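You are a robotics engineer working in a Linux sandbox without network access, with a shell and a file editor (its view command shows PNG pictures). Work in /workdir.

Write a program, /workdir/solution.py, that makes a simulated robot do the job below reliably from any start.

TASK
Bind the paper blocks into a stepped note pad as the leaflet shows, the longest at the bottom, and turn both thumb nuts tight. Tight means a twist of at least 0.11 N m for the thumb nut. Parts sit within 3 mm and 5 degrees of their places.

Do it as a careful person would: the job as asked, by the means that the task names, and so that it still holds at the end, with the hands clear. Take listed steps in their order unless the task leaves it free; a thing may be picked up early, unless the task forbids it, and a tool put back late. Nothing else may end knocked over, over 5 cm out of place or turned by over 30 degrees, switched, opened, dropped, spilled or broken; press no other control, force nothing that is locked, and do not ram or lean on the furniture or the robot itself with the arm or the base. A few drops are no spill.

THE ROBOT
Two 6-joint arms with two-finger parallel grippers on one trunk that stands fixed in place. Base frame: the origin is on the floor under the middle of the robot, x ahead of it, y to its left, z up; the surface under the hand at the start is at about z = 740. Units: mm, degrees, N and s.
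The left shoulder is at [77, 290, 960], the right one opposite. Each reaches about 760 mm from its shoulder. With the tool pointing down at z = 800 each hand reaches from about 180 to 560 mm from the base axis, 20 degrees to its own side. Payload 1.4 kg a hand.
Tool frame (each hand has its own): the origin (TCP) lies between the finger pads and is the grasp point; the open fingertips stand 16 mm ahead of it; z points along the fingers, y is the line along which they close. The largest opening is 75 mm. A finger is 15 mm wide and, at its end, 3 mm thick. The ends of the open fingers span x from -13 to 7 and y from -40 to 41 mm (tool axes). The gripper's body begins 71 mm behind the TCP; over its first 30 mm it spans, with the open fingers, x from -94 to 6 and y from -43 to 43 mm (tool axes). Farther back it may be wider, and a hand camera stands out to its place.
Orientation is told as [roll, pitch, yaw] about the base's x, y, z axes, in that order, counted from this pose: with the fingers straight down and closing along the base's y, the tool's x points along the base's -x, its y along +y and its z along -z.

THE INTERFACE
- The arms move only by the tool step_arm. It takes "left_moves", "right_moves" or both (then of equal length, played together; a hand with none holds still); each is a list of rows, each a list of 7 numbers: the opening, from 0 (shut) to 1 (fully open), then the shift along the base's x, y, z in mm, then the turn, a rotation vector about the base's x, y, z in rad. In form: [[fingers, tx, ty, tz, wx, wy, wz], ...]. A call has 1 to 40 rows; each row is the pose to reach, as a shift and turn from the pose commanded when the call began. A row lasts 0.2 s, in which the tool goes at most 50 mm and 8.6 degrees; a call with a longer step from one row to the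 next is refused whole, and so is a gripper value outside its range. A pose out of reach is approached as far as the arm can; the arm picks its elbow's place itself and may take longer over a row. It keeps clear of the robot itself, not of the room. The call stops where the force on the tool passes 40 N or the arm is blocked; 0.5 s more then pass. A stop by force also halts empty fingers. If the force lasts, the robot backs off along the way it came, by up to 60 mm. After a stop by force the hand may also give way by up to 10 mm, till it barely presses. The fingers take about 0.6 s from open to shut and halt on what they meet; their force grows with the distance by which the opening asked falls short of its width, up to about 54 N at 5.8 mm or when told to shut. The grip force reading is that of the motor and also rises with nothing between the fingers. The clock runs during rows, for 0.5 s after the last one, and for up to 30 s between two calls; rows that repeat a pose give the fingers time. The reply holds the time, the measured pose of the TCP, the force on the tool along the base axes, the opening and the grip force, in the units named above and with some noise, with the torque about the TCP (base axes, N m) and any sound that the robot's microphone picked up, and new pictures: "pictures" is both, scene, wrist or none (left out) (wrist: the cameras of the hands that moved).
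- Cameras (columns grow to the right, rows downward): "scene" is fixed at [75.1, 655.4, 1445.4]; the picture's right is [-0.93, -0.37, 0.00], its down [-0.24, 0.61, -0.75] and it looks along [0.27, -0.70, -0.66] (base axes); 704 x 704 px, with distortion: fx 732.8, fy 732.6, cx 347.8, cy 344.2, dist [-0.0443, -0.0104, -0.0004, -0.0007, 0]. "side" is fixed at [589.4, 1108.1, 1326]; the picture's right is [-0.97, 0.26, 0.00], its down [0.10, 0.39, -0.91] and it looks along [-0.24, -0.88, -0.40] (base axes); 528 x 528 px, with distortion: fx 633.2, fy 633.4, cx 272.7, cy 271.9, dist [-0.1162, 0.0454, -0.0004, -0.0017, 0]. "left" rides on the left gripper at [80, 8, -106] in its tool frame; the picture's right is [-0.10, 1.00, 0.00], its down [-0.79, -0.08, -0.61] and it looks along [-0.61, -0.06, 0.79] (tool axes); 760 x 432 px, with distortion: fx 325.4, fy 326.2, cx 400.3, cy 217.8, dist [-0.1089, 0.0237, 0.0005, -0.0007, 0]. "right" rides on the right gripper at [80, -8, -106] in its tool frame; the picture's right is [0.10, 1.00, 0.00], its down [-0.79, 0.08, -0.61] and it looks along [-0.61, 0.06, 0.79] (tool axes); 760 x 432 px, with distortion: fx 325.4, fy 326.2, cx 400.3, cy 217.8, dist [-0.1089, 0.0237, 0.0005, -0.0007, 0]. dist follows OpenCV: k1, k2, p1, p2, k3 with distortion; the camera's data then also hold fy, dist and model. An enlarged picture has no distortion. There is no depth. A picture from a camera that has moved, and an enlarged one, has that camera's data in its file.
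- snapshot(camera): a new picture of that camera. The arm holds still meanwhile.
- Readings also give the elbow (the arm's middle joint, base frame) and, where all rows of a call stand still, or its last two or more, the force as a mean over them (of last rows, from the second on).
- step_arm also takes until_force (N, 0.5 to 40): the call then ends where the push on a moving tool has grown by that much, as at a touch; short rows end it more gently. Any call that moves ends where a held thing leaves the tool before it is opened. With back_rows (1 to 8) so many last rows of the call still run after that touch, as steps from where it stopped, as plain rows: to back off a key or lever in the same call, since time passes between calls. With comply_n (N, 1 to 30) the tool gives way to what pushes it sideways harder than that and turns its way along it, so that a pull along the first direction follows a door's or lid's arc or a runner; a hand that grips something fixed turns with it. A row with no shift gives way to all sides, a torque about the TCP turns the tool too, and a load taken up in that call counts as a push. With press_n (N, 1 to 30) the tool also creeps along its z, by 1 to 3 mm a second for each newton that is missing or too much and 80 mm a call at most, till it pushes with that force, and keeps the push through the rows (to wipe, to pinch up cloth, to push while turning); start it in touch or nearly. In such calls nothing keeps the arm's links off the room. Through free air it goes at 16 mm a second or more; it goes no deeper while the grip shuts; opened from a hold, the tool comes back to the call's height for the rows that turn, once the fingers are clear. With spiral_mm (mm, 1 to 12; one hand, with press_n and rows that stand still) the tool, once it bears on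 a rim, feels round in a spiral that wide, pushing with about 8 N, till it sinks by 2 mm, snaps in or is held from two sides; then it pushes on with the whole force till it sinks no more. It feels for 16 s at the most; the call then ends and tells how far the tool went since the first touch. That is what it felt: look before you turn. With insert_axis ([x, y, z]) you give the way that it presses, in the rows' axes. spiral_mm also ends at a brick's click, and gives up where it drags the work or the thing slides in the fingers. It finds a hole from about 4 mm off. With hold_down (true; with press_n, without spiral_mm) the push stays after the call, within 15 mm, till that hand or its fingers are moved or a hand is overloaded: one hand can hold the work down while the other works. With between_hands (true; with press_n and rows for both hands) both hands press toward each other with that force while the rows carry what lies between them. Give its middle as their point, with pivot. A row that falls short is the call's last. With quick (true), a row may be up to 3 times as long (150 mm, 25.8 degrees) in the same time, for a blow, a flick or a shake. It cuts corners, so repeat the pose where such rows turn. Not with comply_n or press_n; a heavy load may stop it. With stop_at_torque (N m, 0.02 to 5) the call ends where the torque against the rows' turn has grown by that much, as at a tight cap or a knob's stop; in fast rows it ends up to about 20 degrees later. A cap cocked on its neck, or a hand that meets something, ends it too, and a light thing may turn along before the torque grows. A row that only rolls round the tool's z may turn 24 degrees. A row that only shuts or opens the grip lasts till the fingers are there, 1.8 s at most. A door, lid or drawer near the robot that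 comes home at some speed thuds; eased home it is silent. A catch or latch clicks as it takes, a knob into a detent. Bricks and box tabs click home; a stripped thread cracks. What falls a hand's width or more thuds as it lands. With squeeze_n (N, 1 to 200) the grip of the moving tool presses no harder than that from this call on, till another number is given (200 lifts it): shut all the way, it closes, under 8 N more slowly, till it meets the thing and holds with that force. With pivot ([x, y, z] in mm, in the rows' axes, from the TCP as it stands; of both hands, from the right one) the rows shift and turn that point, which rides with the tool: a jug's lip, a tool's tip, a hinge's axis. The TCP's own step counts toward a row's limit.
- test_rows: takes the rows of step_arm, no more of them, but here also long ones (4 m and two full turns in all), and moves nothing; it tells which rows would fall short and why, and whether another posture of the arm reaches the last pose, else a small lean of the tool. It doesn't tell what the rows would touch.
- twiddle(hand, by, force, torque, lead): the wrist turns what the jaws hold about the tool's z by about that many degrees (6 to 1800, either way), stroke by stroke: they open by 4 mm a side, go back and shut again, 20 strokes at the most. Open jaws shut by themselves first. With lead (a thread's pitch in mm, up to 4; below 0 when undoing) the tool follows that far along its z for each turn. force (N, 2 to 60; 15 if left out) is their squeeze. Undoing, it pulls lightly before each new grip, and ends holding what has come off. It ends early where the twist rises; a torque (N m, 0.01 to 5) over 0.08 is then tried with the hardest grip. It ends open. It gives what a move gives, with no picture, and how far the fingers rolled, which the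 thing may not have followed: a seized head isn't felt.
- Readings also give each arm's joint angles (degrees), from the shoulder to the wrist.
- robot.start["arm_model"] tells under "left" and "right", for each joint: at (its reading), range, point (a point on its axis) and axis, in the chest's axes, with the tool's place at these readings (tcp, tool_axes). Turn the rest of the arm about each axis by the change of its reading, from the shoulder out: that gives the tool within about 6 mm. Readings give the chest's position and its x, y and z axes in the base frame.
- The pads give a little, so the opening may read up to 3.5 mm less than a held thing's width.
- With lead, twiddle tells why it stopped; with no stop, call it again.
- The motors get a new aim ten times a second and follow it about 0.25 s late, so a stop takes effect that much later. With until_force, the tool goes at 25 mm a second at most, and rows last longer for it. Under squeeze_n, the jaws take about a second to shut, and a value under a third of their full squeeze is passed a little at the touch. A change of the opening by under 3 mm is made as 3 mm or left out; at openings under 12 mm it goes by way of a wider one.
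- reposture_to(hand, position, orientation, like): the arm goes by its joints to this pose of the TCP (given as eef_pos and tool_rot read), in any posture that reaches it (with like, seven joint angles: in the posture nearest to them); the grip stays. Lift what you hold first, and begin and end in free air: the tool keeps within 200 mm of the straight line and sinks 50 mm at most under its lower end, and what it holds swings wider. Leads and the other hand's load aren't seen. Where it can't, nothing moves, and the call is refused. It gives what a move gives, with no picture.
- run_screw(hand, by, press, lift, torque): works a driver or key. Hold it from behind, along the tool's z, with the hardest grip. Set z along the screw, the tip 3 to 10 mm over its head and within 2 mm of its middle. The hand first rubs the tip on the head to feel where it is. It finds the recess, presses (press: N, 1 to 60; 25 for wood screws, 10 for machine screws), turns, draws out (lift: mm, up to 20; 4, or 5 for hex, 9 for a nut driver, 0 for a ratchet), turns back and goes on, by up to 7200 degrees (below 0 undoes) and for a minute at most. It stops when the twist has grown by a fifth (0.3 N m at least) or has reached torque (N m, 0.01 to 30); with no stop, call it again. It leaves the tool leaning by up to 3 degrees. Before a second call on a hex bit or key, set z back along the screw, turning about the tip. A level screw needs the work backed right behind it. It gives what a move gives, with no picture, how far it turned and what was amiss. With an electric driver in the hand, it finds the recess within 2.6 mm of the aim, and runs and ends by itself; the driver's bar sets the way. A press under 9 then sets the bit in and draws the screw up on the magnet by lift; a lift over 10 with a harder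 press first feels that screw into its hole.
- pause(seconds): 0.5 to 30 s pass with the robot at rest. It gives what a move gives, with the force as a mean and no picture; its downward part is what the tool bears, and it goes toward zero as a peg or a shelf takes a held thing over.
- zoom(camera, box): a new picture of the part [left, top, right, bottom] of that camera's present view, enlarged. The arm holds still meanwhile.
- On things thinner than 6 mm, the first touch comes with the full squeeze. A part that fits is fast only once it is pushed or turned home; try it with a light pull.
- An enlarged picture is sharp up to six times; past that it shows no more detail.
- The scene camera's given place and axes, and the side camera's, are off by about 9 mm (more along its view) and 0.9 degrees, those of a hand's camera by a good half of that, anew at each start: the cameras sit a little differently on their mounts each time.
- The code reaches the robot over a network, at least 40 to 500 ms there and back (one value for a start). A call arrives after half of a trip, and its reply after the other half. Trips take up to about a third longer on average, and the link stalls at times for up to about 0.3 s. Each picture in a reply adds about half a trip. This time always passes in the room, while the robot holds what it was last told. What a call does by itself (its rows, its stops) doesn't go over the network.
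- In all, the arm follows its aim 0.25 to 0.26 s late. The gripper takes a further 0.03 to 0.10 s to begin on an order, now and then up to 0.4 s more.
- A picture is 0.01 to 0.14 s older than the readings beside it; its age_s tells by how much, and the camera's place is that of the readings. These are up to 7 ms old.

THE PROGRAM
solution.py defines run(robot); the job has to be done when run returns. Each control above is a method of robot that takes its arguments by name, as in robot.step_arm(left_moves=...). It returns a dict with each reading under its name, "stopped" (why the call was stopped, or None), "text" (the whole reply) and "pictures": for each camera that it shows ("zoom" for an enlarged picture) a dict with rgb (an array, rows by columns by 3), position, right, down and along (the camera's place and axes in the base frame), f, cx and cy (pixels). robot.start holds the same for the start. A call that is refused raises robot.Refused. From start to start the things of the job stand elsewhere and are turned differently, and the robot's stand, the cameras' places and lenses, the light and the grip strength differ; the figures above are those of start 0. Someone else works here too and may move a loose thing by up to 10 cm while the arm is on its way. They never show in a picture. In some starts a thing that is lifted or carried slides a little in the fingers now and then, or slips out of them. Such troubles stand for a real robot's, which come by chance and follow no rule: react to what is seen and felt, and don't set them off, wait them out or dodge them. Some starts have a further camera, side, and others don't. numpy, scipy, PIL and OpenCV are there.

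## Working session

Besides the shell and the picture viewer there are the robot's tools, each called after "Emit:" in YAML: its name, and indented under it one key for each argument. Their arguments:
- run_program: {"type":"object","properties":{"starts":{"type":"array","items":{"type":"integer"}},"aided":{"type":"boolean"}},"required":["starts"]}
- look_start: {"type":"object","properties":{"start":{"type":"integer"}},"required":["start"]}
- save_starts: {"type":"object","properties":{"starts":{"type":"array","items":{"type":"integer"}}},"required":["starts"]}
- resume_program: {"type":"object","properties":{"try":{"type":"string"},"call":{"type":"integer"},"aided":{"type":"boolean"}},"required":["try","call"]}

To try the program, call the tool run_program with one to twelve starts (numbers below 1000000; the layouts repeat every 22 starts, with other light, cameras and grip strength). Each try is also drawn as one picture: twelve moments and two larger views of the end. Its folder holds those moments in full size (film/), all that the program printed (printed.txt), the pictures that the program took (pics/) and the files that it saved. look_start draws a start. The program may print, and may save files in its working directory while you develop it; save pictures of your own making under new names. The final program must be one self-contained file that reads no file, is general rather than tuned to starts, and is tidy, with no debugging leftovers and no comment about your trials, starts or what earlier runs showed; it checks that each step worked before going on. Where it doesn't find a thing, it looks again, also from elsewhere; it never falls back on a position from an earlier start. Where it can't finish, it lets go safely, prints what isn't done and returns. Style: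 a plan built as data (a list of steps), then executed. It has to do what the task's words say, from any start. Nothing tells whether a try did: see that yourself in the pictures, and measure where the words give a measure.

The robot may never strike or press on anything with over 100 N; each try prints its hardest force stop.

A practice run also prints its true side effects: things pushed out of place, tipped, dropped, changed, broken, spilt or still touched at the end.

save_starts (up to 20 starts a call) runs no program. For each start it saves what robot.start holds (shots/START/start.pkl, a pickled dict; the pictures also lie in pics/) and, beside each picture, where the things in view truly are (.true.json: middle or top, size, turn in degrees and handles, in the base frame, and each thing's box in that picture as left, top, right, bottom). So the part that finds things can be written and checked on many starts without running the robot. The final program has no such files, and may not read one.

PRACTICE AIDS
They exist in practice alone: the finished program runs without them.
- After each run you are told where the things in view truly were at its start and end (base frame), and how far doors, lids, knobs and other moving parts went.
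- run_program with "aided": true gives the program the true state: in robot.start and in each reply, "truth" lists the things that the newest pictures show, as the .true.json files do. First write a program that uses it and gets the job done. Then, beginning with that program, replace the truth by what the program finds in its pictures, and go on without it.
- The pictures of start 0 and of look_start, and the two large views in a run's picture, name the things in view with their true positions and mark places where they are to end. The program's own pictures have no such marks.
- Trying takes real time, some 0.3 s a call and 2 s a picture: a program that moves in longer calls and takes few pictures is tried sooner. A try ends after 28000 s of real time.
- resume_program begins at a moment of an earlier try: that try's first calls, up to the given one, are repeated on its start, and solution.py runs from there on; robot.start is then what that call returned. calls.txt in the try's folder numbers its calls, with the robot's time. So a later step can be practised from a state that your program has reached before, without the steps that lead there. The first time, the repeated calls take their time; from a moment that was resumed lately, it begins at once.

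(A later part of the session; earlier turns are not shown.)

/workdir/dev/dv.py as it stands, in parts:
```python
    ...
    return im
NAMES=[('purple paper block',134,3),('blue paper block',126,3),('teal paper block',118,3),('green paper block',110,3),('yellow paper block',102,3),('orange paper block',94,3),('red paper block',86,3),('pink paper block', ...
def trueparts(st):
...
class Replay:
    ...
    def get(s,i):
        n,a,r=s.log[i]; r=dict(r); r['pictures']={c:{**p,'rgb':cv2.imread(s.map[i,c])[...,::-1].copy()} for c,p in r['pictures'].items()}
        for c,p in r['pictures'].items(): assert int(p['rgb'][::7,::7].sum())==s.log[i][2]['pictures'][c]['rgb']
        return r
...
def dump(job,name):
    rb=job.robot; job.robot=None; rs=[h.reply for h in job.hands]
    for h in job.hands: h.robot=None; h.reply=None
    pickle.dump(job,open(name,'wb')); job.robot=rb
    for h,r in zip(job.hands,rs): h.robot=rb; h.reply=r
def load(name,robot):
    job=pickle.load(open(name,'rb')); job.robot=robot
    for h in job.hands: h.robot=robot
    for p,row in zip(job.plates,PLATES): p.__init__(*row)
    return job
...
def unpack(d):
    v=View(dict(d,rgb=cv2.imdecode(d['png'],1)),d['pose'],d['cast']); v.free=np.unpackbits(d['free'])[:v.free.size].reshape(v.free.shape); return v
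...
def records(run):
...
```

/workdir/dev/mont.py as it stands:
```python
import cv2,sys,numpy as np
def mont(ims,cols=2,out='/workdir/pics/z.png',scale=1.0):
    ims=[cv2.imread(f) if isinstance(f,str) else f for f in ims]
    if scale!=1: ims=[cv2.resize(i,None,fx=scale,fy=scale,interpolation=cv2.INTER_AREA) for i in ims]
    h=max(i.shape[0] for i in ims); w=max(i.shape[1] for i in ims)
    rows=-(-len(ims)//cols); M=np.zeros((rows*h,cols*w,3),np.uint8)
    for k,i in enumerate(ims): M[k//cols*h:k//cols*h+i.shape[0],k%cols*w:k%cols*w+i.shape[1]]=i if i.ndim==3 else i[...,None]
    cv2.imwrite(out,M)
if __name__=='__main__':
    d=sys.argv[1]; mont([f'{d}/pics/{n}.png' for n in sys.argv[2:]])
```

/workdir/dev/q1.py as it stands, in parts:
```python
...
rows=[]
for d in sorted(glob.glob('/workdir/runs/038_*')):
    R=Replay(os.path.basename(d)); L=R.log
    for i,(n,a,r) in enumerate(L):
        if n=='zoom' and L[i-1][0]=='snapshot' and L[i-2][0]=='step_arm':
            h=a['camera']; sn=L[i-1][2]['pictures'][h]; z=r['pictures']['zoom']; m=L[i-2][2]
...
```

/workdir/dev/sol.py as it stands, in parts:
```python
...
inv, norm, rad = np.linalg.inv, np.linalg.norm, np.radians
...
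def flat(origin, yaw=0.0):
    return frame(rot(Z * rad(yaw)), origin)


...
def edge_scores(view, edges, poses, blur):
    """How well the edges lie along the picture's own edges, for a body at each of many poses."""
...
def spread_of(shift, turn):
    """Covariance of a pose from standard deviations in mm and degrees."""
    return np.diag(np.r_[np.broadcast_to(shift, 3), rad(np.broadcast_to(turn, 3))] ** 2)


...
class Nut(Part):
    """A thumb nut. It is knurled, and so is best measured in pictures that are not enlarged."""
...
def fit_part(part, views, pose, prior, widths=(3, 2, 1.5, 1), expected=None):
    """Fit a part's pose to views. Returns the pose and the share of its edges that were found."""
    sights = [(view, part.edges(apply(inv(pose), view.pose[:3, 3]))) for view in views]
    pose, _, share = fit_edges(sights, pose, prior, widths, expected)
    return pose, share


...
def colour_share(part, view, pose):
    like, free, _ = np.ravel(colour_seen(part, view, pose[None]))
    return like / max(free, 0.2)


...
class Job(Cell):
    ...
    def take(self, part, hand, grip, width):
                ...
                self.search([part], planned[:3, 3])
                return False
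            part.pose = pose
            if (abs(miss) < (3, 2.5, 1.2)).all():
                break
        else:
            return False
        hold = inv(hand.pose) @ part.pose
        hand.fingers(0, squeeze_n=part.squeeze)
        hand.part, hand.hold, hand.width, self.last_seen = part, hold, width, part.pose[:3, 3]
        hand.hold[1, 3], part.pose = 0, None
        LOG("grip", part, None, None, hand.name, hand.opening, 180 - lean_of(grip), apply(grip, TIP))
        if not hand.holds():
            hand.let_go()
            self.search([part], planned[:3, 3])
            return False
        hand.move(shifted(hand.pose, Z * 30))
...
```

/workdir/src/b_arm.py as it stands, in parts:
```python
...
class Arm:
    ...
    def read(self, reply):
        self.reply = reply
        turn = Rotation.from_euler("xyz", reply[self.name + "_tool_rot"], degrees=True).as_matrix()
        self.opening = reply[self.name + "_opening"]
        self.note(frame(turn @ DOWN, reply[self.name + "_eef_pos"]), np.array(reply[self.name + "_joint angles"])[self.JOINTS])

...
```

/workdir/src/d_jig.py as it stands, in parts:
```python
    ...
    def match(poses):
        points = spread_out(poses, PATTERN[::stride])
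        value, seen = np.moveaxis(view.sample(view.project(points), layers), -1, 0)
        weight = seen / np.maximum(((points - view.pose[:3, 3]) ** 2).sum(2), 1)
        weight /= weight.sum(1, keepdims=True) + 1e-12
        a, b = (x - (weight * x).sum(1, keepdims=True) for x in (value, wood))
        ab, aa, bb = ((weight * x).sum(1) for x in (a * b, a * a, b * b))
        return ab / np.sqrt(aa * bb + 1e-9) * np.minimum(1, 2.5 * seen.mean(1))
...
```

```bash
cd /workdir; python3 - <<'E'
import re,glob,numpy as np
for f in sorted(glob.glob('runs/03[2-8]*/log.txt')):
    seen={}; step=0
    for l in open(f):
        if l.startswith('=='): step=int(l.split()[1])
        m=re.match(r'identify #(\d+) (.{6}) (True|False) .*\[(.*?)\] (\S+) (\S+)',l)
        if m:
            p=np.array(m[4].split(),float)
            if m[3]=='False' and step>1: print(f[5:16],step,l.strip()[:110])
            if m[3]=='True':
                old=seen.setdefault(m[2],[])
                if old and step>1 and min(np.linalg.norm(p-o) for o in old)>4: print(f[5:16],step,'MOVED',old,l.strip()[:110])
                old.append(p)
        m=re.match(r'inspect #(\d+) (.{6}) (\S+) (\S+) slip \[(.*?)\]',l)
        if m:
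            s=np.array(m[5].split(),float)
            if abs(s[3:]).max()>3 or (abs(s[:3]).max()>3 and m[2]!='bindin'): print(f[5:16],step,'SLIP',l.strip()[:110])
        if 'look failed' in l: print(f[5:16],step,l.strip())
E
```

```text
034_start1/ 7 SLIP inspect #62 orange 0.64 0.81 slip [3.1 0.1 1.2 0.3 0.8 0. ] at [62.3  3.3 59.5  0.6  0.9  0.3]
034_start1/ 9 MOVED [array([ 60.1, 278.6,  14. ]), array([ 60.1, 277.2,  14.2])] identify #83 pink p True share 0.80 col 0.92 marks 0.47 [31.7  0.4 29. ] -0.18 0.07
034_start1/ 12 identify #103 thumb  False share 0.40 col 0.89 marks 0.10 [-177.7   37.6   -0. ] 0.00 0.07
034_start1/ 12 identify #104 thumb  False share 0.58 col 0.93 marks -0.10 [-191.7  -65.2    0. ] 0.01 0.04
034_start1/ 12 identify #105 thumb  False share 0.58 col 0.64 marks 0.02 [-177.2   38.    -0. ] 0.00 0.03
034_start1/ 12 identify #106 thumb  False share 0.63 col 0.97 marks -0.18 [-177.5   38.8    0.9] -0.05 0.02
034_start1/ 12 identify #107 thumb  False share 0.64 col 0.89 marks -0.03 [-193.5  -52.6   15. ] -0.04 0.12
034_start1/ 12 identify #109 thumb  False share 0.39 col 0.90 marks 0.12 [-176.9   38.9   -0. ] 0.03 0.06
034_start1/ 12 identify #110 thumb  False share 0.57 col 0.97 marks -0.06 [-191.7  -64.7    0. ] -0.05 0.04
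034_start1/ 12 identify #111 thumb  False share 0.60 col 0.58 marks -0.03 [-177.2   38.4    0. ] 0.02 0.01
034_start1/ 12 identify #112 thumb  False share 0.61 col 0.95 marks -0.17 [-178.1   39.1    0.9] -0.18 0.03
034_start1/ 12 identify #114 thumb  False share 0.36 col 0.93 marks 0.05 [-178.2   37.4    0.9] 0.02 0.05
034_start1/ 12 identify #115 thumb  False share 0.55 col 0.93 marks -0.17 [-191.9  -65.2    0. ] 0.05 0.04
034_start1/ 12 identify #116 thumb  False share 0.61 col 0.69 marks -0.05 [-177.1   38.     0. ] 0.00 0.01
034_start1/ 12 identify #117 thumb  False share 0.60 col 0.96 marks -0.20 [-177.2   38.7    0.9] -0.14 0.02
034_start1/ 12 identify #118 thumb  False share 0.63 col 0.90 marks -0.20 [-191.3  -65.8    0. ] -0.05 0.08
034_start1/ 12 identify #120 thumb  False share 0.38 col 0.88 marks 0.13 [-178.5   37.9    0. ] 0.01 0.01
034_start1/ 12 identify #121 thumb  False share 0.55 col 0.93 marks -0.10 [-191.6  -65.2    0. ] -0.01 0.04
034_start1/ 12 identify #122 thumb  False share 0.61 col 0.75 marks -0.05 [-177.1   38.     0. ] 0.02 0.02
034_start1/ 12 identify #123 thumb  False share 0.62 col 0.96 marks -0.19 [-176.9   38.5    0.9] -0.09 0.02
034_start1/ 12 identify #124 thumb  False share 0.63 col 0.91 marks -0.21 [-191.2  -66.     0. ] -0.02 0.06
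034_start1/ 12 identify #126 thumb  False share 0.38 col 0.91 marks 0.12 [-176.7   38.6    0. ] 0.06 0.05
034_start1/ 12 identify #127 thumb  False share 0.59 col 0.91 marks -0.11 [-196.   -59.3   15. ] 0.03 0.03
034_start1/ 12 identify #128 thumb  False share 0.59 col 0.60 marks -0.02 [-177.4   38.5   -0. ] -0.01 0.02
034_start1/ 12 identify #129 thumb  False share 0.56 col 0.97 marks -0.17 [-177.    38.8    0.9] -0.07 0.03
034_start1/ 12 identify #131 thumb  False share 0.40 col 0.90 marks 0.11 [-178.    38.6    0. ] 0.01 0.07
034_start1/ 12 identify #132 thumb  False share 0.65 col 0.93 marks -0.08 [-196.   -59.1   15. ] 0.03 0.01
034_start1/ 12 identify #133 thumb  False share 0.57 col 0.67 marks -0.01 [-177.2   38.6   -0. ] 0.02 0.04
034_start1/ 12 identify #134 thumb  False share 0.61 col 0.97 marks -0.16 [-177.1   38.4    0.9] -0.06 0.04
034_start1/ 12 identify #136 thumb  False share 0.35 col 0.89 marks 0.10 [-177.6   39.1   -0. ] 0.07 0.11
034_start1/ 12 identify #137 thumb  False share 0.62 col 0.94 marks -0.14 [-191.8  -64.7    0. ] -0.02 0.01
034_start1/ 12 identify #138 thumb  False share 0.60 col 0.71 marks 0.02 [-177.5   39.     0. ] 0.22 0.01
034_start1/ 12 identify #139 thumb  False share 0.59 col 0.95 marks -0.29 [-177.2   38.5    0.8] -0.04 0.03
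034_start1/ 12 identify #141 thumb  False share 0.40 col 0.90 marks 0.10 [-177.7   37.7   -0. ] 0.01 0.14
034_start1/ 12 identify #142 thumb  False share 0.58 col 0.90 marks -0.11 [-197.9  -59.3   15. ] 0.03 0.03
034_start1/ 12 identify #143 thumb  False share 0.57 col 0.66 marks -0.04 [-179.4   38.1    0. ] 0.08 0.02
034_start1/ 12 identify #144 thumb  False share 0.57 col 0.96 marks -0.19 [-177.3   38.8    0.9] 0.04 0.01
034_start1/ 12 identify #146 thumb  False share 0.39 col 0.90 marks 0.12 [-177.4   38.4    0. ] 0.04 0.06
034_start1/ 12 identify #147 thumb  False share 0.59 col 0.92 marks -0.13 [-196.   -59.4   15. ] 0.02 0.03
034_start1/ 12 identify #148 thumb  False share 0.58 col 0.66 marks 0.01 [-177.2   38.4    0. ] -0.02 0.01
034_start1/ 12 identify #149 thumb  False share 0.63 col 0.97 marks -0.23 [-177.2   38.5    0.9] -0.09 0.02
034_start1/ 12 identify #151 thumb  False share 0.44 col 0.90 marks 0.07 [-177.4   36.6    0. ] 0.05 0.09
034_start1/ 12 identify #152 thumb  False share 0.61 col 0.94 marks -0.12 [-190.9  -64.2    0. ] -0.01 0.04
034_start1/ 12 identify #153 thumb  False share 0.61 col 0.54 marks 0.01 [-176.5   39.3   -0. ] 0.04 0.01
034_start1/ 12 identify #154 thumb  False share 0.60 col 0.97 marks -0.22 [-177.2   38.5    0.9] -0.10 0.02
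034_start1/ 12 identify #156 thumb  False share 0.47 col 0.93 marks 0.08 [-175.9   38.8    0. ] 0.06 0.03
034_start1/ 12 identify #157 thumb  False share 0.66 col 0.91 marks -0.10 [-196.   -59.6   15. ] 0.02 0.01
034_start1/ 12 identify #158 thumb  False share 0.61 col 0.62 marks 0.02 [-177.2   38.4    0. ] 0.01 0.02
034_start1/ 12 identify #159 thumb  False share 0.61 col 0.97 marks -0.27 [-176.9   38.7    0.8] -0.22 0.01
034_start1/ 12 identify #160 thumb  False share 0.64 col 0.90 marks -0.19 [-190.7  -65.9    0. ] -0.08 0.07
034_start1/ 12 identify #162 thumb  False share 0.37 col 0.84 marks 0.03 [-179.2   37.9    0. ] -0.12 0.02
034_start1/ 12 identify #163 thumb  False share 0.62 col 0.93 marks -0.12 [-196.4  -59.2   15. ] 0.03 0.01
034_start1/ 12 identify #164 thumb  False share 0.60 col 0.64 marks -0.00 [-177.8   38.7    0. ] -0.05 0.01
034_start1/ 12 identify #165 thumb  False share 0.60 col 0.96 marks -0.25 [-177.4   38.5    0.9] -0.15 0.01
034_start1/ 12 identify #166 thumb  False share 0.65 col 0.92 marks -0.22 [-191.4  -65.9    0. ] -0.01 0.03
034_start1/ 12 identify #172 thumb  False share 0.65 col 0.92 marks -0.14 [-195.9  -60.    15. ] 0.01 0.02
034_start1/ 12 identify #173 thumb  False share 0.59 col 0.69 marks 0.01 [-177.2   38.1    0. ] 0.02 0.01
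034_start1/ 12 identify #174 thumb  False share 0.63 col 0.97 marks -0.15 [-177.2   38.8    0.9] -0.13 0.04
034_start1/ 12 identify #175 thumb  False share 0.63 col 0.92 marks -0.01 [-193.2  -52.7   15. ] -0.00 0.10
034_start1/ 12 identify #177 thumb  False share 0.36 col 0.88 marks 0.12 [-177.3   38.6   -0. ] 0.01 0.04
034_start1/ 12 identify #178 thumb  False share 0.61 col 0.93 marks -0.21 [-191.6  -65.3   -0. ] -0.02 0.03
034_start1/ 12 identify #180 thumb  False share 0.37 col 0.88 marks 0.09 [-176.7   39.5   -0. ] -0.04 0.07
034_start1/ 12 identify #181 thumb  False share 0.62 col 0.95 marks -0.10 [-192.   -65.6    0. ] -0.00 0.01
034_start1/ 12 identify #182 thumb  False share 0.58 col 0.68 marks -0.07 [-177.9   38.    -0. ] 0.05 0.01
034_start1/ 12 identify #183 thumb  False share 0.63 col 0.96 marks -0.20 [-176.8   38.5    0.9] -0.12 0.02
034_start1/ 12 identify #184 thumb  False share 0.64 col 0.92 marks 0.00 [-192.9  -53.    15. ] -0.02 0.12
034_start1/ 12 identify #186 thumb  False share 0.36 col 0.91 marks 0.10 [-177.6   38.2   -0. ] 0.06 0.10
034_start1/ 12 identify #187 thumb  False share 0.57 col 0.94 marks -0.08 [-191.5  -64.9    0. ] -0.02 0.05
034_start1/ 12 identify #188 thumb  False share 0.61 col 0.70 marks 0.04 [-177.2   38.2    0.8] 0.05 0.02
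034_start1/ 12 identify #189 thumb  False share 0.62 col 0.99 marks -0.25 [-177.9   38.8    0.8] -0.11 0.02
034_start1/ 12 identify #191 thumb  False share 0.42 col 0.89 marks 0.09 [-176.3   39.    -0. ] 0.03 0.05
034_start1/ 12 identify #192 thumb  False share 0.55 col 0.95 marks -0.07 [-192.7  -64.8    0. ] -0.00 0.05
034_start1/ 12 identify #193 thumb  False share 0.53 col 0.58 marks -0.10 [-178.7   37.6    0. ] 0.07 0.02
034_start1/ 12 identify #194 thumb  False share 0.59 col 0.96 marks -0.22 [-176.9   38.8    0.9] -0.14 0.00
034_start1/ 12 identify #196 thumb  False share 0.38 col 0.89 marks 0.10 [-177.1   38.9   -0. ] 0.03 0.07
034_start1/ 12 identify #197 thumb  False share 0.57 col 0.95 marks -0.09 [-192.   -63.8    0. ] -0.01 0.03
034_start1/ 12 identify #198 thumb  False share 0.59 col 0.69 marks -0.00 [-177.4   39.4   -0. ] -0.02 0.02
034_start1/ 12 identify #199 thumb  False share 0.58 col 0.97 marks 0.04 [-177.2   39.4    0.9] 0.03 0.04
034_start1/ 12 identify #201 thumb  False share 0.38 col 0.90 marks 0.08 [-178.2   37.9   -0. ] 0.02 0.07
034_start1/ 12 identify #202 thumb  False share 0.60 col 0.95 marks -0.10 [-191.6  -65.3    0. ] 0.09 0.03
034_start1/ 12 identify #203 thumb  False share 0.60 col 0.67 marks 0.02 [-177.1   38.     0. ] -0.01 0.03
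034_start1/ 12 identify #204 thumb  False share 0.62 col 0.99 marks -0.18 [-177.3   38.7    0.9] 0.01 0.02
034_start1/ 12 identify #206 thumb  False share 0.40 col 0.90 marks -0.05 [-175.8   39.5    0.9] -0.05 0.05
034_start1/ 12 identify #207 thumb  False share 0.62 col 0.93 marks -0.13 [-195.9  -59.4   15. ] 0.02 0.01
034_start1/ 12 identify #208 thumb  False share 0.60 col 0.80 marks 0.00 [-177.1   38.6    0. ] 0.06 0.03
034_start1/ 12 identify #209 thumb  False share 0.63 col 0.96 marks -0.16 [-176.7   38.4    0.9] -0.12 0.02
034_start1/ 12 identify #211 thumb  False share 0.39 col 0.92 marks 0.10 [-177.9   37.9    0. ] 0.00 0.05
034_start1/ 12 identify #212 thumb  False share 0.54 col 0.76 marks -0.06 [-178.8   37.7    0. ] -0.01 0.03
034_start1/ 12 identify #213 thumb  False share 0.57 col 0.95 marks -0.11 [-192.9  -65.2    0. ] -0.02 0.05
034_start1/ 12 identify #214 thumb  False share 0.63 col 0.98 marks -0.18 [-177.2   38.7    0.9] 0.00 0.04
034_start1/ 12 identify #216 thumb  False share 0.40 col 0.91 marks 0.08 [-177.5   38.     0. ] 0.03 0.11
034_start1/ 12 identify #217 thumb  False share 0.58 col 0.95 marks -0.14 [-195.1  -59.2   15. ] -0.08 0.01
034_start1/ 12 identify #219 thumb  False share 0.35 col 0.88 marks 0.09 [-177.9   38.2    0. ] -0.02 0.04
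034_start1/ 12 identify #220 thumb  False share 0.60 col 0.92 marks -0.09 [-196.2  -59.5   15. ] 0.02 0.02
034_start1/ 12 identify #221 thumb  False share 0.65 col 0.76 marks 0.01 [-177.4   38.2    0. ] 0.14 0.02
034_start1/ 12 identify #222 thumb  False share 0.61 col 0.97 marks -0.24 [-174.9   38.1    0.8] -0.12 0.04
034_start1/ 12 identify #224 thumb  False share 0.46 col 0.89 marks 0.06 [-176.6   38.7    0.9] -0.00 0.06
034_start1/ 12 identify #225 thumb  False share 0.61 col 0.78 marks 0.05 [-177.    38.6    0. ] 0.19 0.02
034_start1/ 12 identify #226 thumb  False share 0.67 col 0.93 marks -0.17 [-191.3  -65.    -0. ] -0.01 0.01
034_start1/ 12 identify #227 thumb  False share 0.62 col 0.98 marks -0.16 [-177.4   38.6    0.9] -0.22 0.03
034_start1/ 12 identify #228 thumb  False share 0.66 col 0.92 marks -0.01 [-193.4  -53.    15. ] 0.02 0.05
034_start1/ 12 identify #230 thumb  False share 0.38 col 0.92 marks 0.06 [-178.5   37.     0. ] 0.05 0.03
034_start1/ 12 identify #231 thumb  False share 0.59 col 0.91 marks -0.10 [-196.2  -59.4   15. ] 0.02 0.02
034_start1/ 12 identify #232 thumb  False share 0.61 col 0.69 marks 0.01 [-177.5   38.3    0. ] 0.02 0.00
034_start1/ 12 identify #233 thumb  False share 0.59 col 0.98 marks -0.19 [-176.7   39.     0.9] -0.10 0.01
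034_start1/ 12 identify #234 thumb  False share 0.64 col 0.90 marks -0.02 [-192.6  -52.5   15. ] 0.01 0.09
034_start1/ 12 identify #236 thumb  False share 0.40 col 0.88 marks 0.02 [-177.8   37.2    0. ] 0.06 0.05
034_start1/ 12 identify #237 thumb  False share 0.63 col 0.92 marks -0.09 [-196.4  -58.8   15. ] 0.01 0.01
034_start1/ 12 identify #238 thumb  False share 0.61 col 0.66 marks -0.02 [-177.6   38.8    0. ] 0.05 0.01
034_start1/ 12 identify #239 thumb  False share 0.59 col 0.95 marks -0.19 [-177.1   38.3    0.9] -0.21 0.02
034_start1/ 12 identify #241 thumb  False share 0.40 col 0.90 marks 0.07 [-177.7   37.4   -0. ] 0.01 0.06
034_start1/ 12 identify #242 thumb  False share 0.58 col 0.94 marks -0.09 [-191.7  -64.7    0. ] -0.01 0.05
034_start1/ 12 identify #243 thumb  False share 0.59 col 0.65 marks -0.00 [-177.3   38.4    0. ] 0.00 0.05
034_start1/ 12 identify #244 thumb  False share 0.64 col 0.97 marks -0.22 [-177.1   38.4    0.9] -0.16 0.02
034_start1/ 12 identify #246 thumb  False share 0.38 col 0.89 marks 0.09 [-177.9   38.2    0. ] 0.03 0.05
034_start1/ 12 identify #247 thumb  False share 0.64 col 0.94 marks -0.15 [-191.2  -65.3   -0. ] -0.02 0.01
034_start1/ 12 identify #248 thumb  False share 0.61 col 0.65 marks 0.04 [-176.9   38.5    0. ] 0.01 0.02
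034_start1/ 12 identify #249 thumb  False share 0.58 col 0.97 marks -0.21 [-177.2   37.7    0.9] -0.14 0.03
034_start1/ 12 identify #250 thumb  False share 0.60 col 0.86 marks -0.08 [-191.4  -65.8    0. ] -0.04 0.04
035_start1/ 12 identify #5 thumb  False share 0.77 col 0.93 marks 0.49 [-192.1  -65.8    0. ] -0.01 0.00
035_start1/ 12 identify #16 thumb  False share 0.80 col 0.96 marks 0.48 [-193.  -65.    0.] -0.01 0.00
035_start1/ 12 SLIP inspect #22 thumb  0.39 0.49 slip [  1.6  -0.   -0.9   0.  -10.5  -0.3] at [ 62.7  22.2  62.7  -0.2 -10.7 -16.
035_start1/ 12 MOVED [array([-177.1,   37.6,    0. ]), array([-177.8,   37.8,    0. ]), array([-177.3,   37.6,    0.9]), array([-177.6,   38. ,    0.9]), array([-176.8,   37.5,    0.9]), array([-178.6,   38.3,    0. ]), array([-176.8,   39.2,    0.9])] identify #24 thumb  True share 0.79 col 0.95 marks 0.63 [-0.1 78.9  4. ] -16.28 0.02
037_start1/ 12 SLIP inspect #3 thumb  0.56 0.79 slip [-3.4  0.2  1.6  0.   0.8 -0. ] at [ 54.3  18.4  62.4   0.3   0.2 -16.8]
037_start1/ 14 MOVED [array([-176.1,   37.2,    0. ])] identify #28 thumb  True share 0.80 col 0.63 marks 0.47 [-192.1  -65.5    0. ] 0.02 0.01
038_start1/ 11 MOVED [array([-132.4,  -25. ,    0.8]), array([-132.3,  -25.9,    0.7])] identify #99 bindin True share 0.73 col 0.61 marks 0.33 [-12.1  99.6   4. ] -1.25 0.03
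038_start12 11 MOVED [array([  0.3, -81.2,  17. ]), array([  0.3, -81.3,  16.9])] identify #80 bindin True share 0.65 col 0.81 marks 0.62 [-119.    18.9    0.6] -0.12 0.38
038_start12 12 MOVED [array([-165.2,  -47.4,   -0. ]), array([-114.5,  -38.3,    0.8]), array([-165.5,  -47.4,    0.9])] identify #88 thumb  True share 0.76 col 0.90 marks 0.67 [-135.4   47.2   -0. ] -0.00 0.01
038_start13 7 SLIP inspect #61 orange 0.59 0.79 slip [-0.2 -0.1 -3.3  0.7  4.8  0.2] at [58.9 -2.8 53.5  0.5  4.8 -0.3]
038_start13 10 MOVED [array([-95.6, 186.1,  14. ]), array([-95.8, 185.6,  14. ])] identify #81 front  True share 0.59 col 0.85 marks 0.16 [ -31.5 -100.9    3.9] 0.02 0.70
038_start13 10 SLIP inspect #85 front  0.59 0.68 slip [-0.1 -0.   0.9  0.1 -4.2  0.1] at [59.2  0.2 43.4 -0.1 -4.1 -0.1]
038_start13 11 MOVED [array([-143.9,  -44.8,    0.8]), array([-144.3,  -45.3,    0.7])] identify #95 bindin True share 0.78 col 0.88 marks 0.41 [ -8.1 100.8   3.9] 0.59 0.35
038_start13 12 identify #115 thumb  False share 0.50 col 0.65 marks 0.37 [83.5 36.7  8. ] -0.00 0.01
038_start13 12 identify #116 thumb  False share 0.82 col 0.93 marks 0.66 [-187.8   37.8    0. ] -0.00 0.00
038_start13 12 identify #117 thumb  False share 0.78 col 0.78 marks 0.66 [-188.    38.2   -0. ] -0.00 0.00
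038_start13 12 identify #118 thumb  False share 0.79 col 0.84 marks 0.80 [-187.8   38.    -0. ] -0.01 0.01
038_start13 12 identify #119 thumb  False share 0.49 col 0.55 marks 0.37 [81.5 40.1  8. ] -0.00 0.01
038_start13 12 MOVED [array([-121.5,    3.5,   -0. ]), array([-188. ,   38.4,   -0. ]), array([-121.8,    3.5,    0.9])] identify #120 thumb  True share 0.52 col 0.71 marks 0.14 [85.5 11.5  8. ] -0.00 0.02
038_start13 12 MOVED [array([-121.5,    3.5,   -0. ]), array([-188. ,   38.4,   -0. ]), array([-121.8,    3.5,    0.9]), array([85.5, 11.5,  8. ])] identify #121 thumb  True share 0.78 col 0.74 marks 0.41 [62.7 16.6 39. ] -0.01 0.01
038_start13 12 MOVED [array([-121.5,    3.5,   -0. ]), array([-188. ,   38.4,   -0. ]), array([-121.8,    3.5,    0.9]), array([85.5, 11.5,  8. ]), array([62.7, 16.6, 39. ])] identify #122 thumb  True share 0.76 col 0.75 marks 0.50 [56.7 19.4 46. ] -0.01 0.01
038_start13 12 SLIP inspect #124 thumb  0.67 0.72 slip [ 3.6  0.1 -0.7  0.7 -4.4  0. ] at [58.4 19.3 54.6  1.8 -3.  39.6]
038_start13 12 SLIP inspect #128 thumb  0.53 0.73 slip [-0.7 -0.1 -0.2 -1.   5.5  0.1] at [ 23.3 102.5  59.   -1.1  -4.6  40.1]
038_start13 12 MOVED [array([-121.5,    3.5,   -0. ]), array([-188. ,   38.4,   -0. ]), array([-121.8,    3.5,    0.9]), array([85.5, 11.5,  8. ]), array([62.7, 16.6, 39. ]), array([56.7, 19.4, 46. ])] identify #129 thumb  True share 0.65 col 0.71 marks 0.23 [ 61.7 110.4  14. ] -0.00 0.00
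038_start13 12 MOVED [array([-121.5,    3.5,   -0. ]), array([-188. ,   38.4,   -0. ]), array([-121.8,    3.5,    0.9]), array([85.5, 11.5,  8. ]), array([62.7, 16.6, 39. ]), array([56.7, 19.4, 46. ]), array([ 61.7, 110.4,  14. ])] identify #130 thumb  True share 0.61 col 0.54 marks 0.20 [ 75.3 103.6   4. ] -0.00 0.01
038_start14 2 SLIP inspect #20 purple 0.72 0.84 slip [ 2.1  0.2  3.3  0.3 -0.5  0.9] at [60.9  0.7 64.8  0.4 -0.8  1. ]
038_start18 2 identify #18 purple False share 0.77 col 0.93 marks -0.01 [ 26.7 104.4  14. ] 179.52 0.03
038_start18 2 identify #20 purple False share 0.75 col 0.91 marks 0.00 [ 29.2 104.4  14. ] 179.54 0.27
038_start18 2 SLIP inspect #24 purple 0.66 0.78 slip [ 0.8 -0.5 -0.  -6.3  0.3 -0.6] at [60.  -1.9 59.9 -6.   0.2 -0.9]
038_start18 11 MOVED [array([-151.3,  173.7,    3.1]), array([-151.6,  173.8,    3.2])] identify #92 bindin True share 0.75 col 0.79 marks 0.40 [ -0.2 101.7   4. ] -0.11 0.07
038_start18 12 SLIP inspect #100 thumb  0.75 0.60 slip [ 1.9  0.3  0.3  0.1 -6.   0. ] at [ 59.8  19.9  58.   -1.   -5.9 -19.8]
038_start18 12 SLIP inspect #101 thumb  0.70 0.77 slip [-2.1 -0.2 -0.1  0.2  7.4 -0. ] at [ 57.1  19.4  54.8   0.9   6.3 -20. ]
038_start2/ 4 MOVED [array([  38.3, -104.2,   14. ]), array([  37.3, -104.8,   14. ])] identify #39 teal p True share 0.82 col 0.88 marks 0.38 [10.3  0.9 14. ] 0.20 0.09
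038_start2/ 4 SLIP inspect #44 teal p 0.70 0.84 slip [-0.9  0.1 -1.3  0.1  4.1 -0.1] at [55.8  0.3 52.3  0.1  4.3 -0.2]
038_start21 11 identify #79 bindin False share 0.54 col 0.84 marks -0.05 [-143.7  -63.6    9.6] 31.36 19.79
038_start21 11 identify #81 bindin False share 0.52 col 0.81 marks 0.24 [-144.   -63.3    9.6] 28.84 20.70
038_start21 11 identify #83 bindin False share 0.48 col 0.81 marks 0.20 [-144.6  -64.     9. ] 29.71 20.01
038_start5/ 4 SLIP inspect #36 teal p 0.74 0.75 slip [-0.9  0.  -3.9  0.4  1.   0.7] at [57.7 -0.  53.1  0.3  1.3  0.9]
038_start5/ 7 SLIP inspect #60 orange 0.71 0.73 slip [ 3.7  0.   0.6 -0.1  0.6 -0.4] at [63.1  1.  61.   0.1  0.2 -0.4]
038_start7/ 8 SLIP inspect #64 red pa 0.70 0.78 slip [ 3.3 -0.1  4.5 -0.2 -0.3 -0.3] at [62.7  1.1 65.7 -0.1 -0.8 -0.2]
038_start8/ 2 MOVED [array([ 30.7, 112.1,   8.2])] identify #18 purple True share 0.82 col 0.79 marks 0.50 [ 27.5 105.9  14. ] 3.43 0.08
038_start8/ 2 SLIP inspect #21 purple 0.61 0.70 slip [ 1.6 -0.1  2.3 -5.9 -0.3 -0.1] at [58.2 -1.7 58.1 -5.5 -0.3 -0.3]
```

```bash
cd /workdir/dev; cat > q11.py <<'E'
from dv import *
nut=Nut(); pos=[];neg=[]
def test(views,post):
    out=[]
    for vs in (views[:1],views):
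        fits = [fit_part(nut, vs, flat(post + Z * height), spread_of((0.7, 0.7, 2), 0.3)) for height in (0, 2, 4, 6)]
        pose, share = max(fits, key=lambda fit: fit[1]); out+=[share,colour_share(nut,views[0],pose),edge_scores(views[0],nut.outline,pose[None],1.5)[0],norm((pose[:3,3]-post)[:2]),pose[2,3]-39]
    return out
sol.LOG=lambda *a:None
for d in sorted(glob.glob('/workdir/runs/038_*'))[int(sys.argv[1])::2]:
    R=records(os.path.basename(d)); R=[r for r in R if r[0]==os.path.basename(d)]
    first=True
    for k,(dd,n,tag,name,vs,pose,a) in enumerate(R):
        if tag=='nut':
            views=[unpack(v) for v in vs]; side=np.sign(pose[1,3])
            if k%2: pos.append(test(views,np.array([59,20*side,39.])))
            if side<0: first=False
            if first and k%2: neg.append(test(views[:1],np.array([59,-20,39.])))
        if tag=='seated' and name=='binding bar':
            views=[unpack(v) for v in vs]
            for side in (1,-1): neg.append(test(views,np.array([59,20*side,39.])))
pickle.dump((pos,neg),open('/tmp/nut%s.pkl'%sys.argv[1],'wb'))
E
python3 q11.py 0 & python3 q11.py 1; wait; python3 - <<'E'
import pickle,numpy as np
np.set_printoptions(precision=2,suppress=True,linewidth=170)
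A=[pickle.load(open(f'/tmp/nut{k}.pkl','rb')) for k in (0,1)]
pos=np.array(A[0][0]+A[1][0]); neg=np.array(A[0][1]+A[1][1]); print(len(pos),len(neg))
print(np.percentile(pos,[0,3,10,50,90,97,100],axis=0)); print(np.percentile(neg,[0,10,50,90,97,100],axis=0)); print(np.percentile(pos[:,4]-pos[:,9],[0,3,10,50,90,97,100]))
E
```

```text
103 49
[[ 0.65  0.09  0.34  0.03 -0.42  0.52  0.08  0.33  0.13 -0.16]
 [ 0.7   0.12  0.37  0.08  0.01  0.56  0.13  0.34  0.19 -0.04]
 [ 0.73  0.23  0.4   0.16  0.09  0.59  0.24  0.39  0.31  0.09]
 [ 0.79  0.6   0.51  0.49  1.13  0.67  0.59  0.5   0.68  1.18]
 [ 0.83  0.73  0.62  0.9   5.06  0.72  0.74  0.6   1.06  5.32]
 [ 0.84  0.77  0.64  1.1   5.51  0.74  0.77  0.64  1.35  5.55]
 [ 0.85  0.82  0.69  1.19  5.8   0.76  0.83  0.68  1.58  5.78]]
[[ 0.24  0.   -0.17  0.02 -1.38  0.19  0.   -0.17  0.04 -1.38]
 [ 0.3   0.   -0.13  0.18 -0.38  0.25  0.   -0.14  0.18  0.15]
 [ 0.38  0.03 -0.    0.61  2.22  0.34  0.02 -0.01  0.61  2.84]
 [ 0.51  0.11  0.17  1.87  6.67  0.48  0.11  0.17  1.81  6.75]
 [ 0.55  0.13  0.22  2.36  7.71  0.54  0.12  0.21  2.27  8.21]
 [ 0.65  0.15  0.28  2.44  8.55  0.65  0.14  0.22  2.4   8.79]]
[-0.7  -0.52 -0.4  -0.15  0.26  0.41  0.9 ]
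```

```bash
cd /workdir; cat runs/03[4-8]*/log.txt | grep -E "^seated" | python3 -c "
import sys,re,numpy as np
np.set_printoptions(precision=2,suppress=True,linewidth=170)
A=[]
for l in sys.stdin:
    m=re.match(r'seated #(\d+) (.{6}) (\S+) (\S+) \[(.*?)\]',l); a=np.r_[float(m[3]),float(m[4]),np.array(m[5].split(),float)]; A.append(a)
    if a[0]<.62 or a[1]<.25 or (abs(a[2:])>(1.7,2,1.2,2,2,2.5)).any(): print(l.strip())
print(len(A)); print(np.percentile(A,[0,5,50,95,100],axis=0))"; grep -E "^(seated|!!)" runs/038_start2/log.txt | head -8; python3 - <<'E'
import sys; sys.path.insert(0,'dev')
import cv2
from mont import mont
mont([f'runs/038_start2/dbg/{n:03d}.jpg' for n in (37,38)]+['runs/038_start13/dbg/057.jpg'],cols=1)
E
```

```text
seated #31 purple 0.69 0.89 [-2.5  0.5  3.9 -0.2  1.1 -0.1]
seated #82 pink p 0.77 0.40 [-0.   0.6  1.4  0.2 -1.1  0.2]
seated #73 front  0.71 0.56 [-0.5  0.2  1.3 -0.4  0.5 -0.1]
seated #31 blue p 0.74 0.83 [-0.4 -0.1  1.5  0.1  0.2  0. ]
seated #32 blue p 0.81 0.86 [ 0.8 -0.8  1.4 -0.3  1.  -0.1]
seated #57 yellow 0.55 0.89 [ 0.5 -0.5 -0.2 -0.2 -0.1  0.4]
seated #37 teal p 0.77 0.88 [-1.8  0.   2.   0.   0.3  0.3]
seated #38 teal p 0.81 0.87 [-2.6  0.3  2.  -0.1 -0.2  0.2]
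seated #95 bindin 0.82 0.92 [-0.   0.2  0.4 -0.8 -3.4 -1.1]
seated #90 bindin 0.78 0.81 [ 1.1 -0.   0.1  0.2 -2.6  0.2]
128
[[ 0.55  0.37 -2.6  -1.6  -0.6  -0.8  -3.4  -1.3 ]
 [ 0.7   0.43 -0.9  -0.9  -0.3  -0.26 -0.8  -0.6 ]
 [ 0.79  0.8  -0.1  -0.15  0.1   0.   -0.3  -0.05]
 [ 0.82  0.91  1.    0.8   1.26  0.2   0.3   0.4 ]
 [ 0.83  0.95  1.3   1.4   3.9   0.9   1.2   0.7 ]]
seated #24 purple 0.78 0.95 [ 0.4  0.4  0.  -0.  -0.2  0.1]
seated #31 blue p 0.82 0.85 [-1.2 -0.7  0.9 -0.1  0.   0. ]
seated #37 teal p 0.77 0.88 [-1.8  0.   2.   0.   0.3  0.3]
!!   could not put the teal paper block on the posts: the teal paper block does not lie flat on the stack
seated #38 teal p 0.81 0.87 [-2.6  0.3  2.  -0.1 -0.2  0.2]
seated #47 teal p 0.81 0.87 [-0.5 -0.7  0.1 -0.1 -0.4 -0.1]
seated #55 green  0.75 0.80 [-0.1  0.4  0.1  0.1 -0.4 -0. ]
seated #61 yellow 0.78 0.87 [-0.4  0.4  0.3  0.  -0.5 -0. ]
```

View /workdir/pics/z.png

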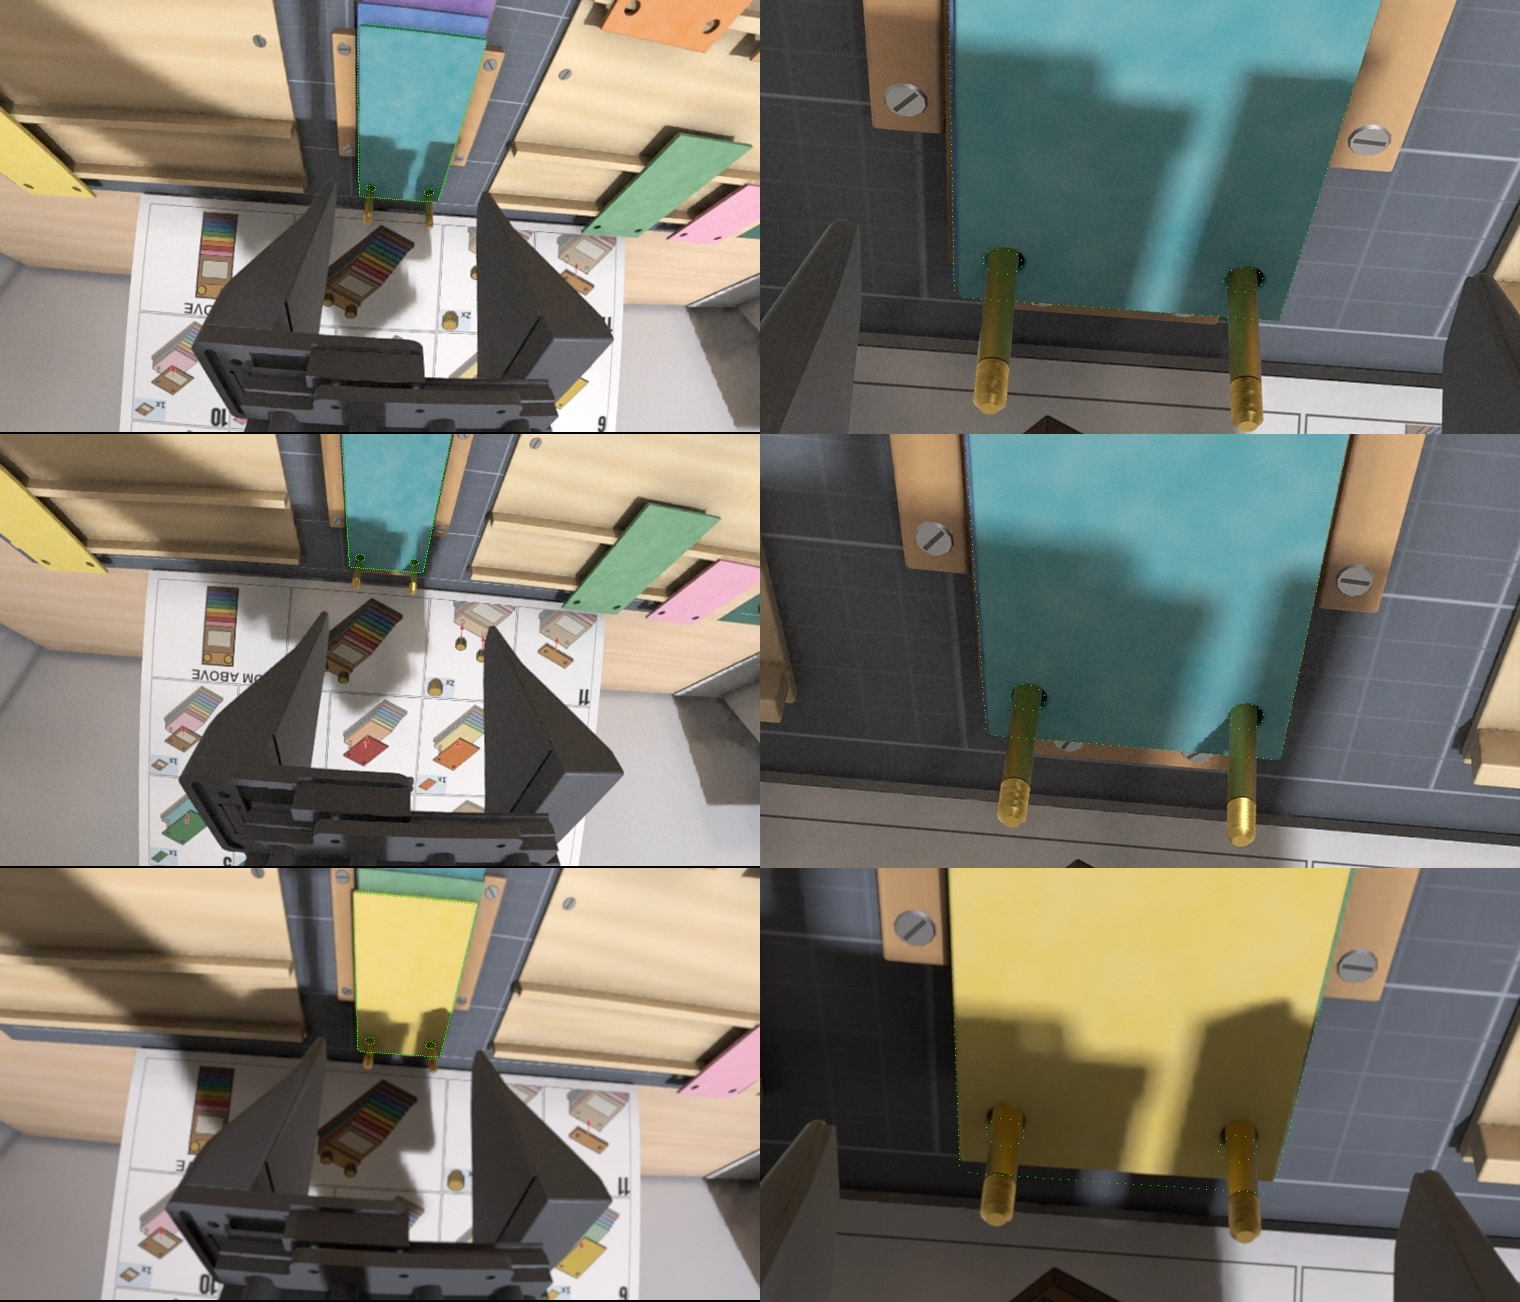

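```bash
cd /workdir/dev; cat > q12.py <<'E'
from dv import *
import re
for d in sorted(glob.glob('/workdir/runs/038_*')):
    R=Replay(os.path.basename(d)); F=[r[h+'_finger_force'] for n,a,r in R.log if n=='step_arm' and a.get('squeeze_n')==45 for h in ('left','right') if h+'_moves' in a]
    if not F: continue
    txt=open(d+'/log.txt').read(); out=[]
    for sec in re.split(r'== 1[4-7] ',txt)[1:3]:
        rows=[(float(m[1]),float(m[2]),m[3]=='True',eval(m[4])) for m in re.finditer(r'stroke   45 (\S+) \S+ (\S+) \S+ \[.*?\] (\w+) (\[.*\])',sec)]
        rows=[r for r in rows if len(r[3])==2]
        if not rows: continue
        pick=(min if sec.startswith('tighten the right') else max)
        ang=np.degrees(np.unwrap(rad([pick(r[3])[1] for r in rows])))
        k=[r[2] for r in rows].index(True); out.append('free %d, after first stop: %s'%(k,(ang[k]-ang[k+1:k+8]).round()))
    print(os.path.basename(d),np.percentile(F,[10,50,90]),*out,sep=' | ')
E
python3 q12.py
```

```text
038_start0 | [37.5 38.2 44.6] | free 0, after first stop: [ 3.  4. 29. 30. 29. 30. 30.] | free 0, after first stop: [ 0. -3. 27. 30. 29. 29.]
038_start1 | [39.52 40.45 40.89] | free 0, after first stop: [ 7.  9. 30. 29. 30. 30. 33.]
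038_start12 | [37.94 38.5  42.58] | free 0, after first stop: [ 1.  2. 30. 29. 30. 29. 33.] | free 0, after first stop: [10. 14. 35. 37. 36. 35.]
038_start18 | [39.05 40.55 41.55] | free 1, after first stop: [ 2.  2. 16. 23. 22. 22.] | free 4, after first stop: [ 2.  3. 15. 17. 16. 16.]
038_start2 | [37.2 38.3 43.2] | free 0, after first stop: [ 4.  5. 29. 31. 30. 29.] | free 0, after first stop: [ 2.  2. 10. 16. 15. 15.]
038_start21 | [40.8 41.5 42.2] | free 0, after first stop: [ 7.  8. 23. 27. 25. 25.] | free 0, after first stop: [ 4.  5. 24. 27. 25. 25.]
038_start5 | [42.66 43.9  45.5 ] | free 3, after first stop: [ 6.  9. 25. 27. 25. 25. 26.] | free 3, after first stop: [ 5.  9. 21. 23. 22. 21.]
038_start7 | [42.58 44.2  45.33] | free 0, after first stop: [ 5.  8. 21. 27. 26. 26. 26.] | free 4, after first stop: [ 6.  9. 25. 27. 25. 25.]
```

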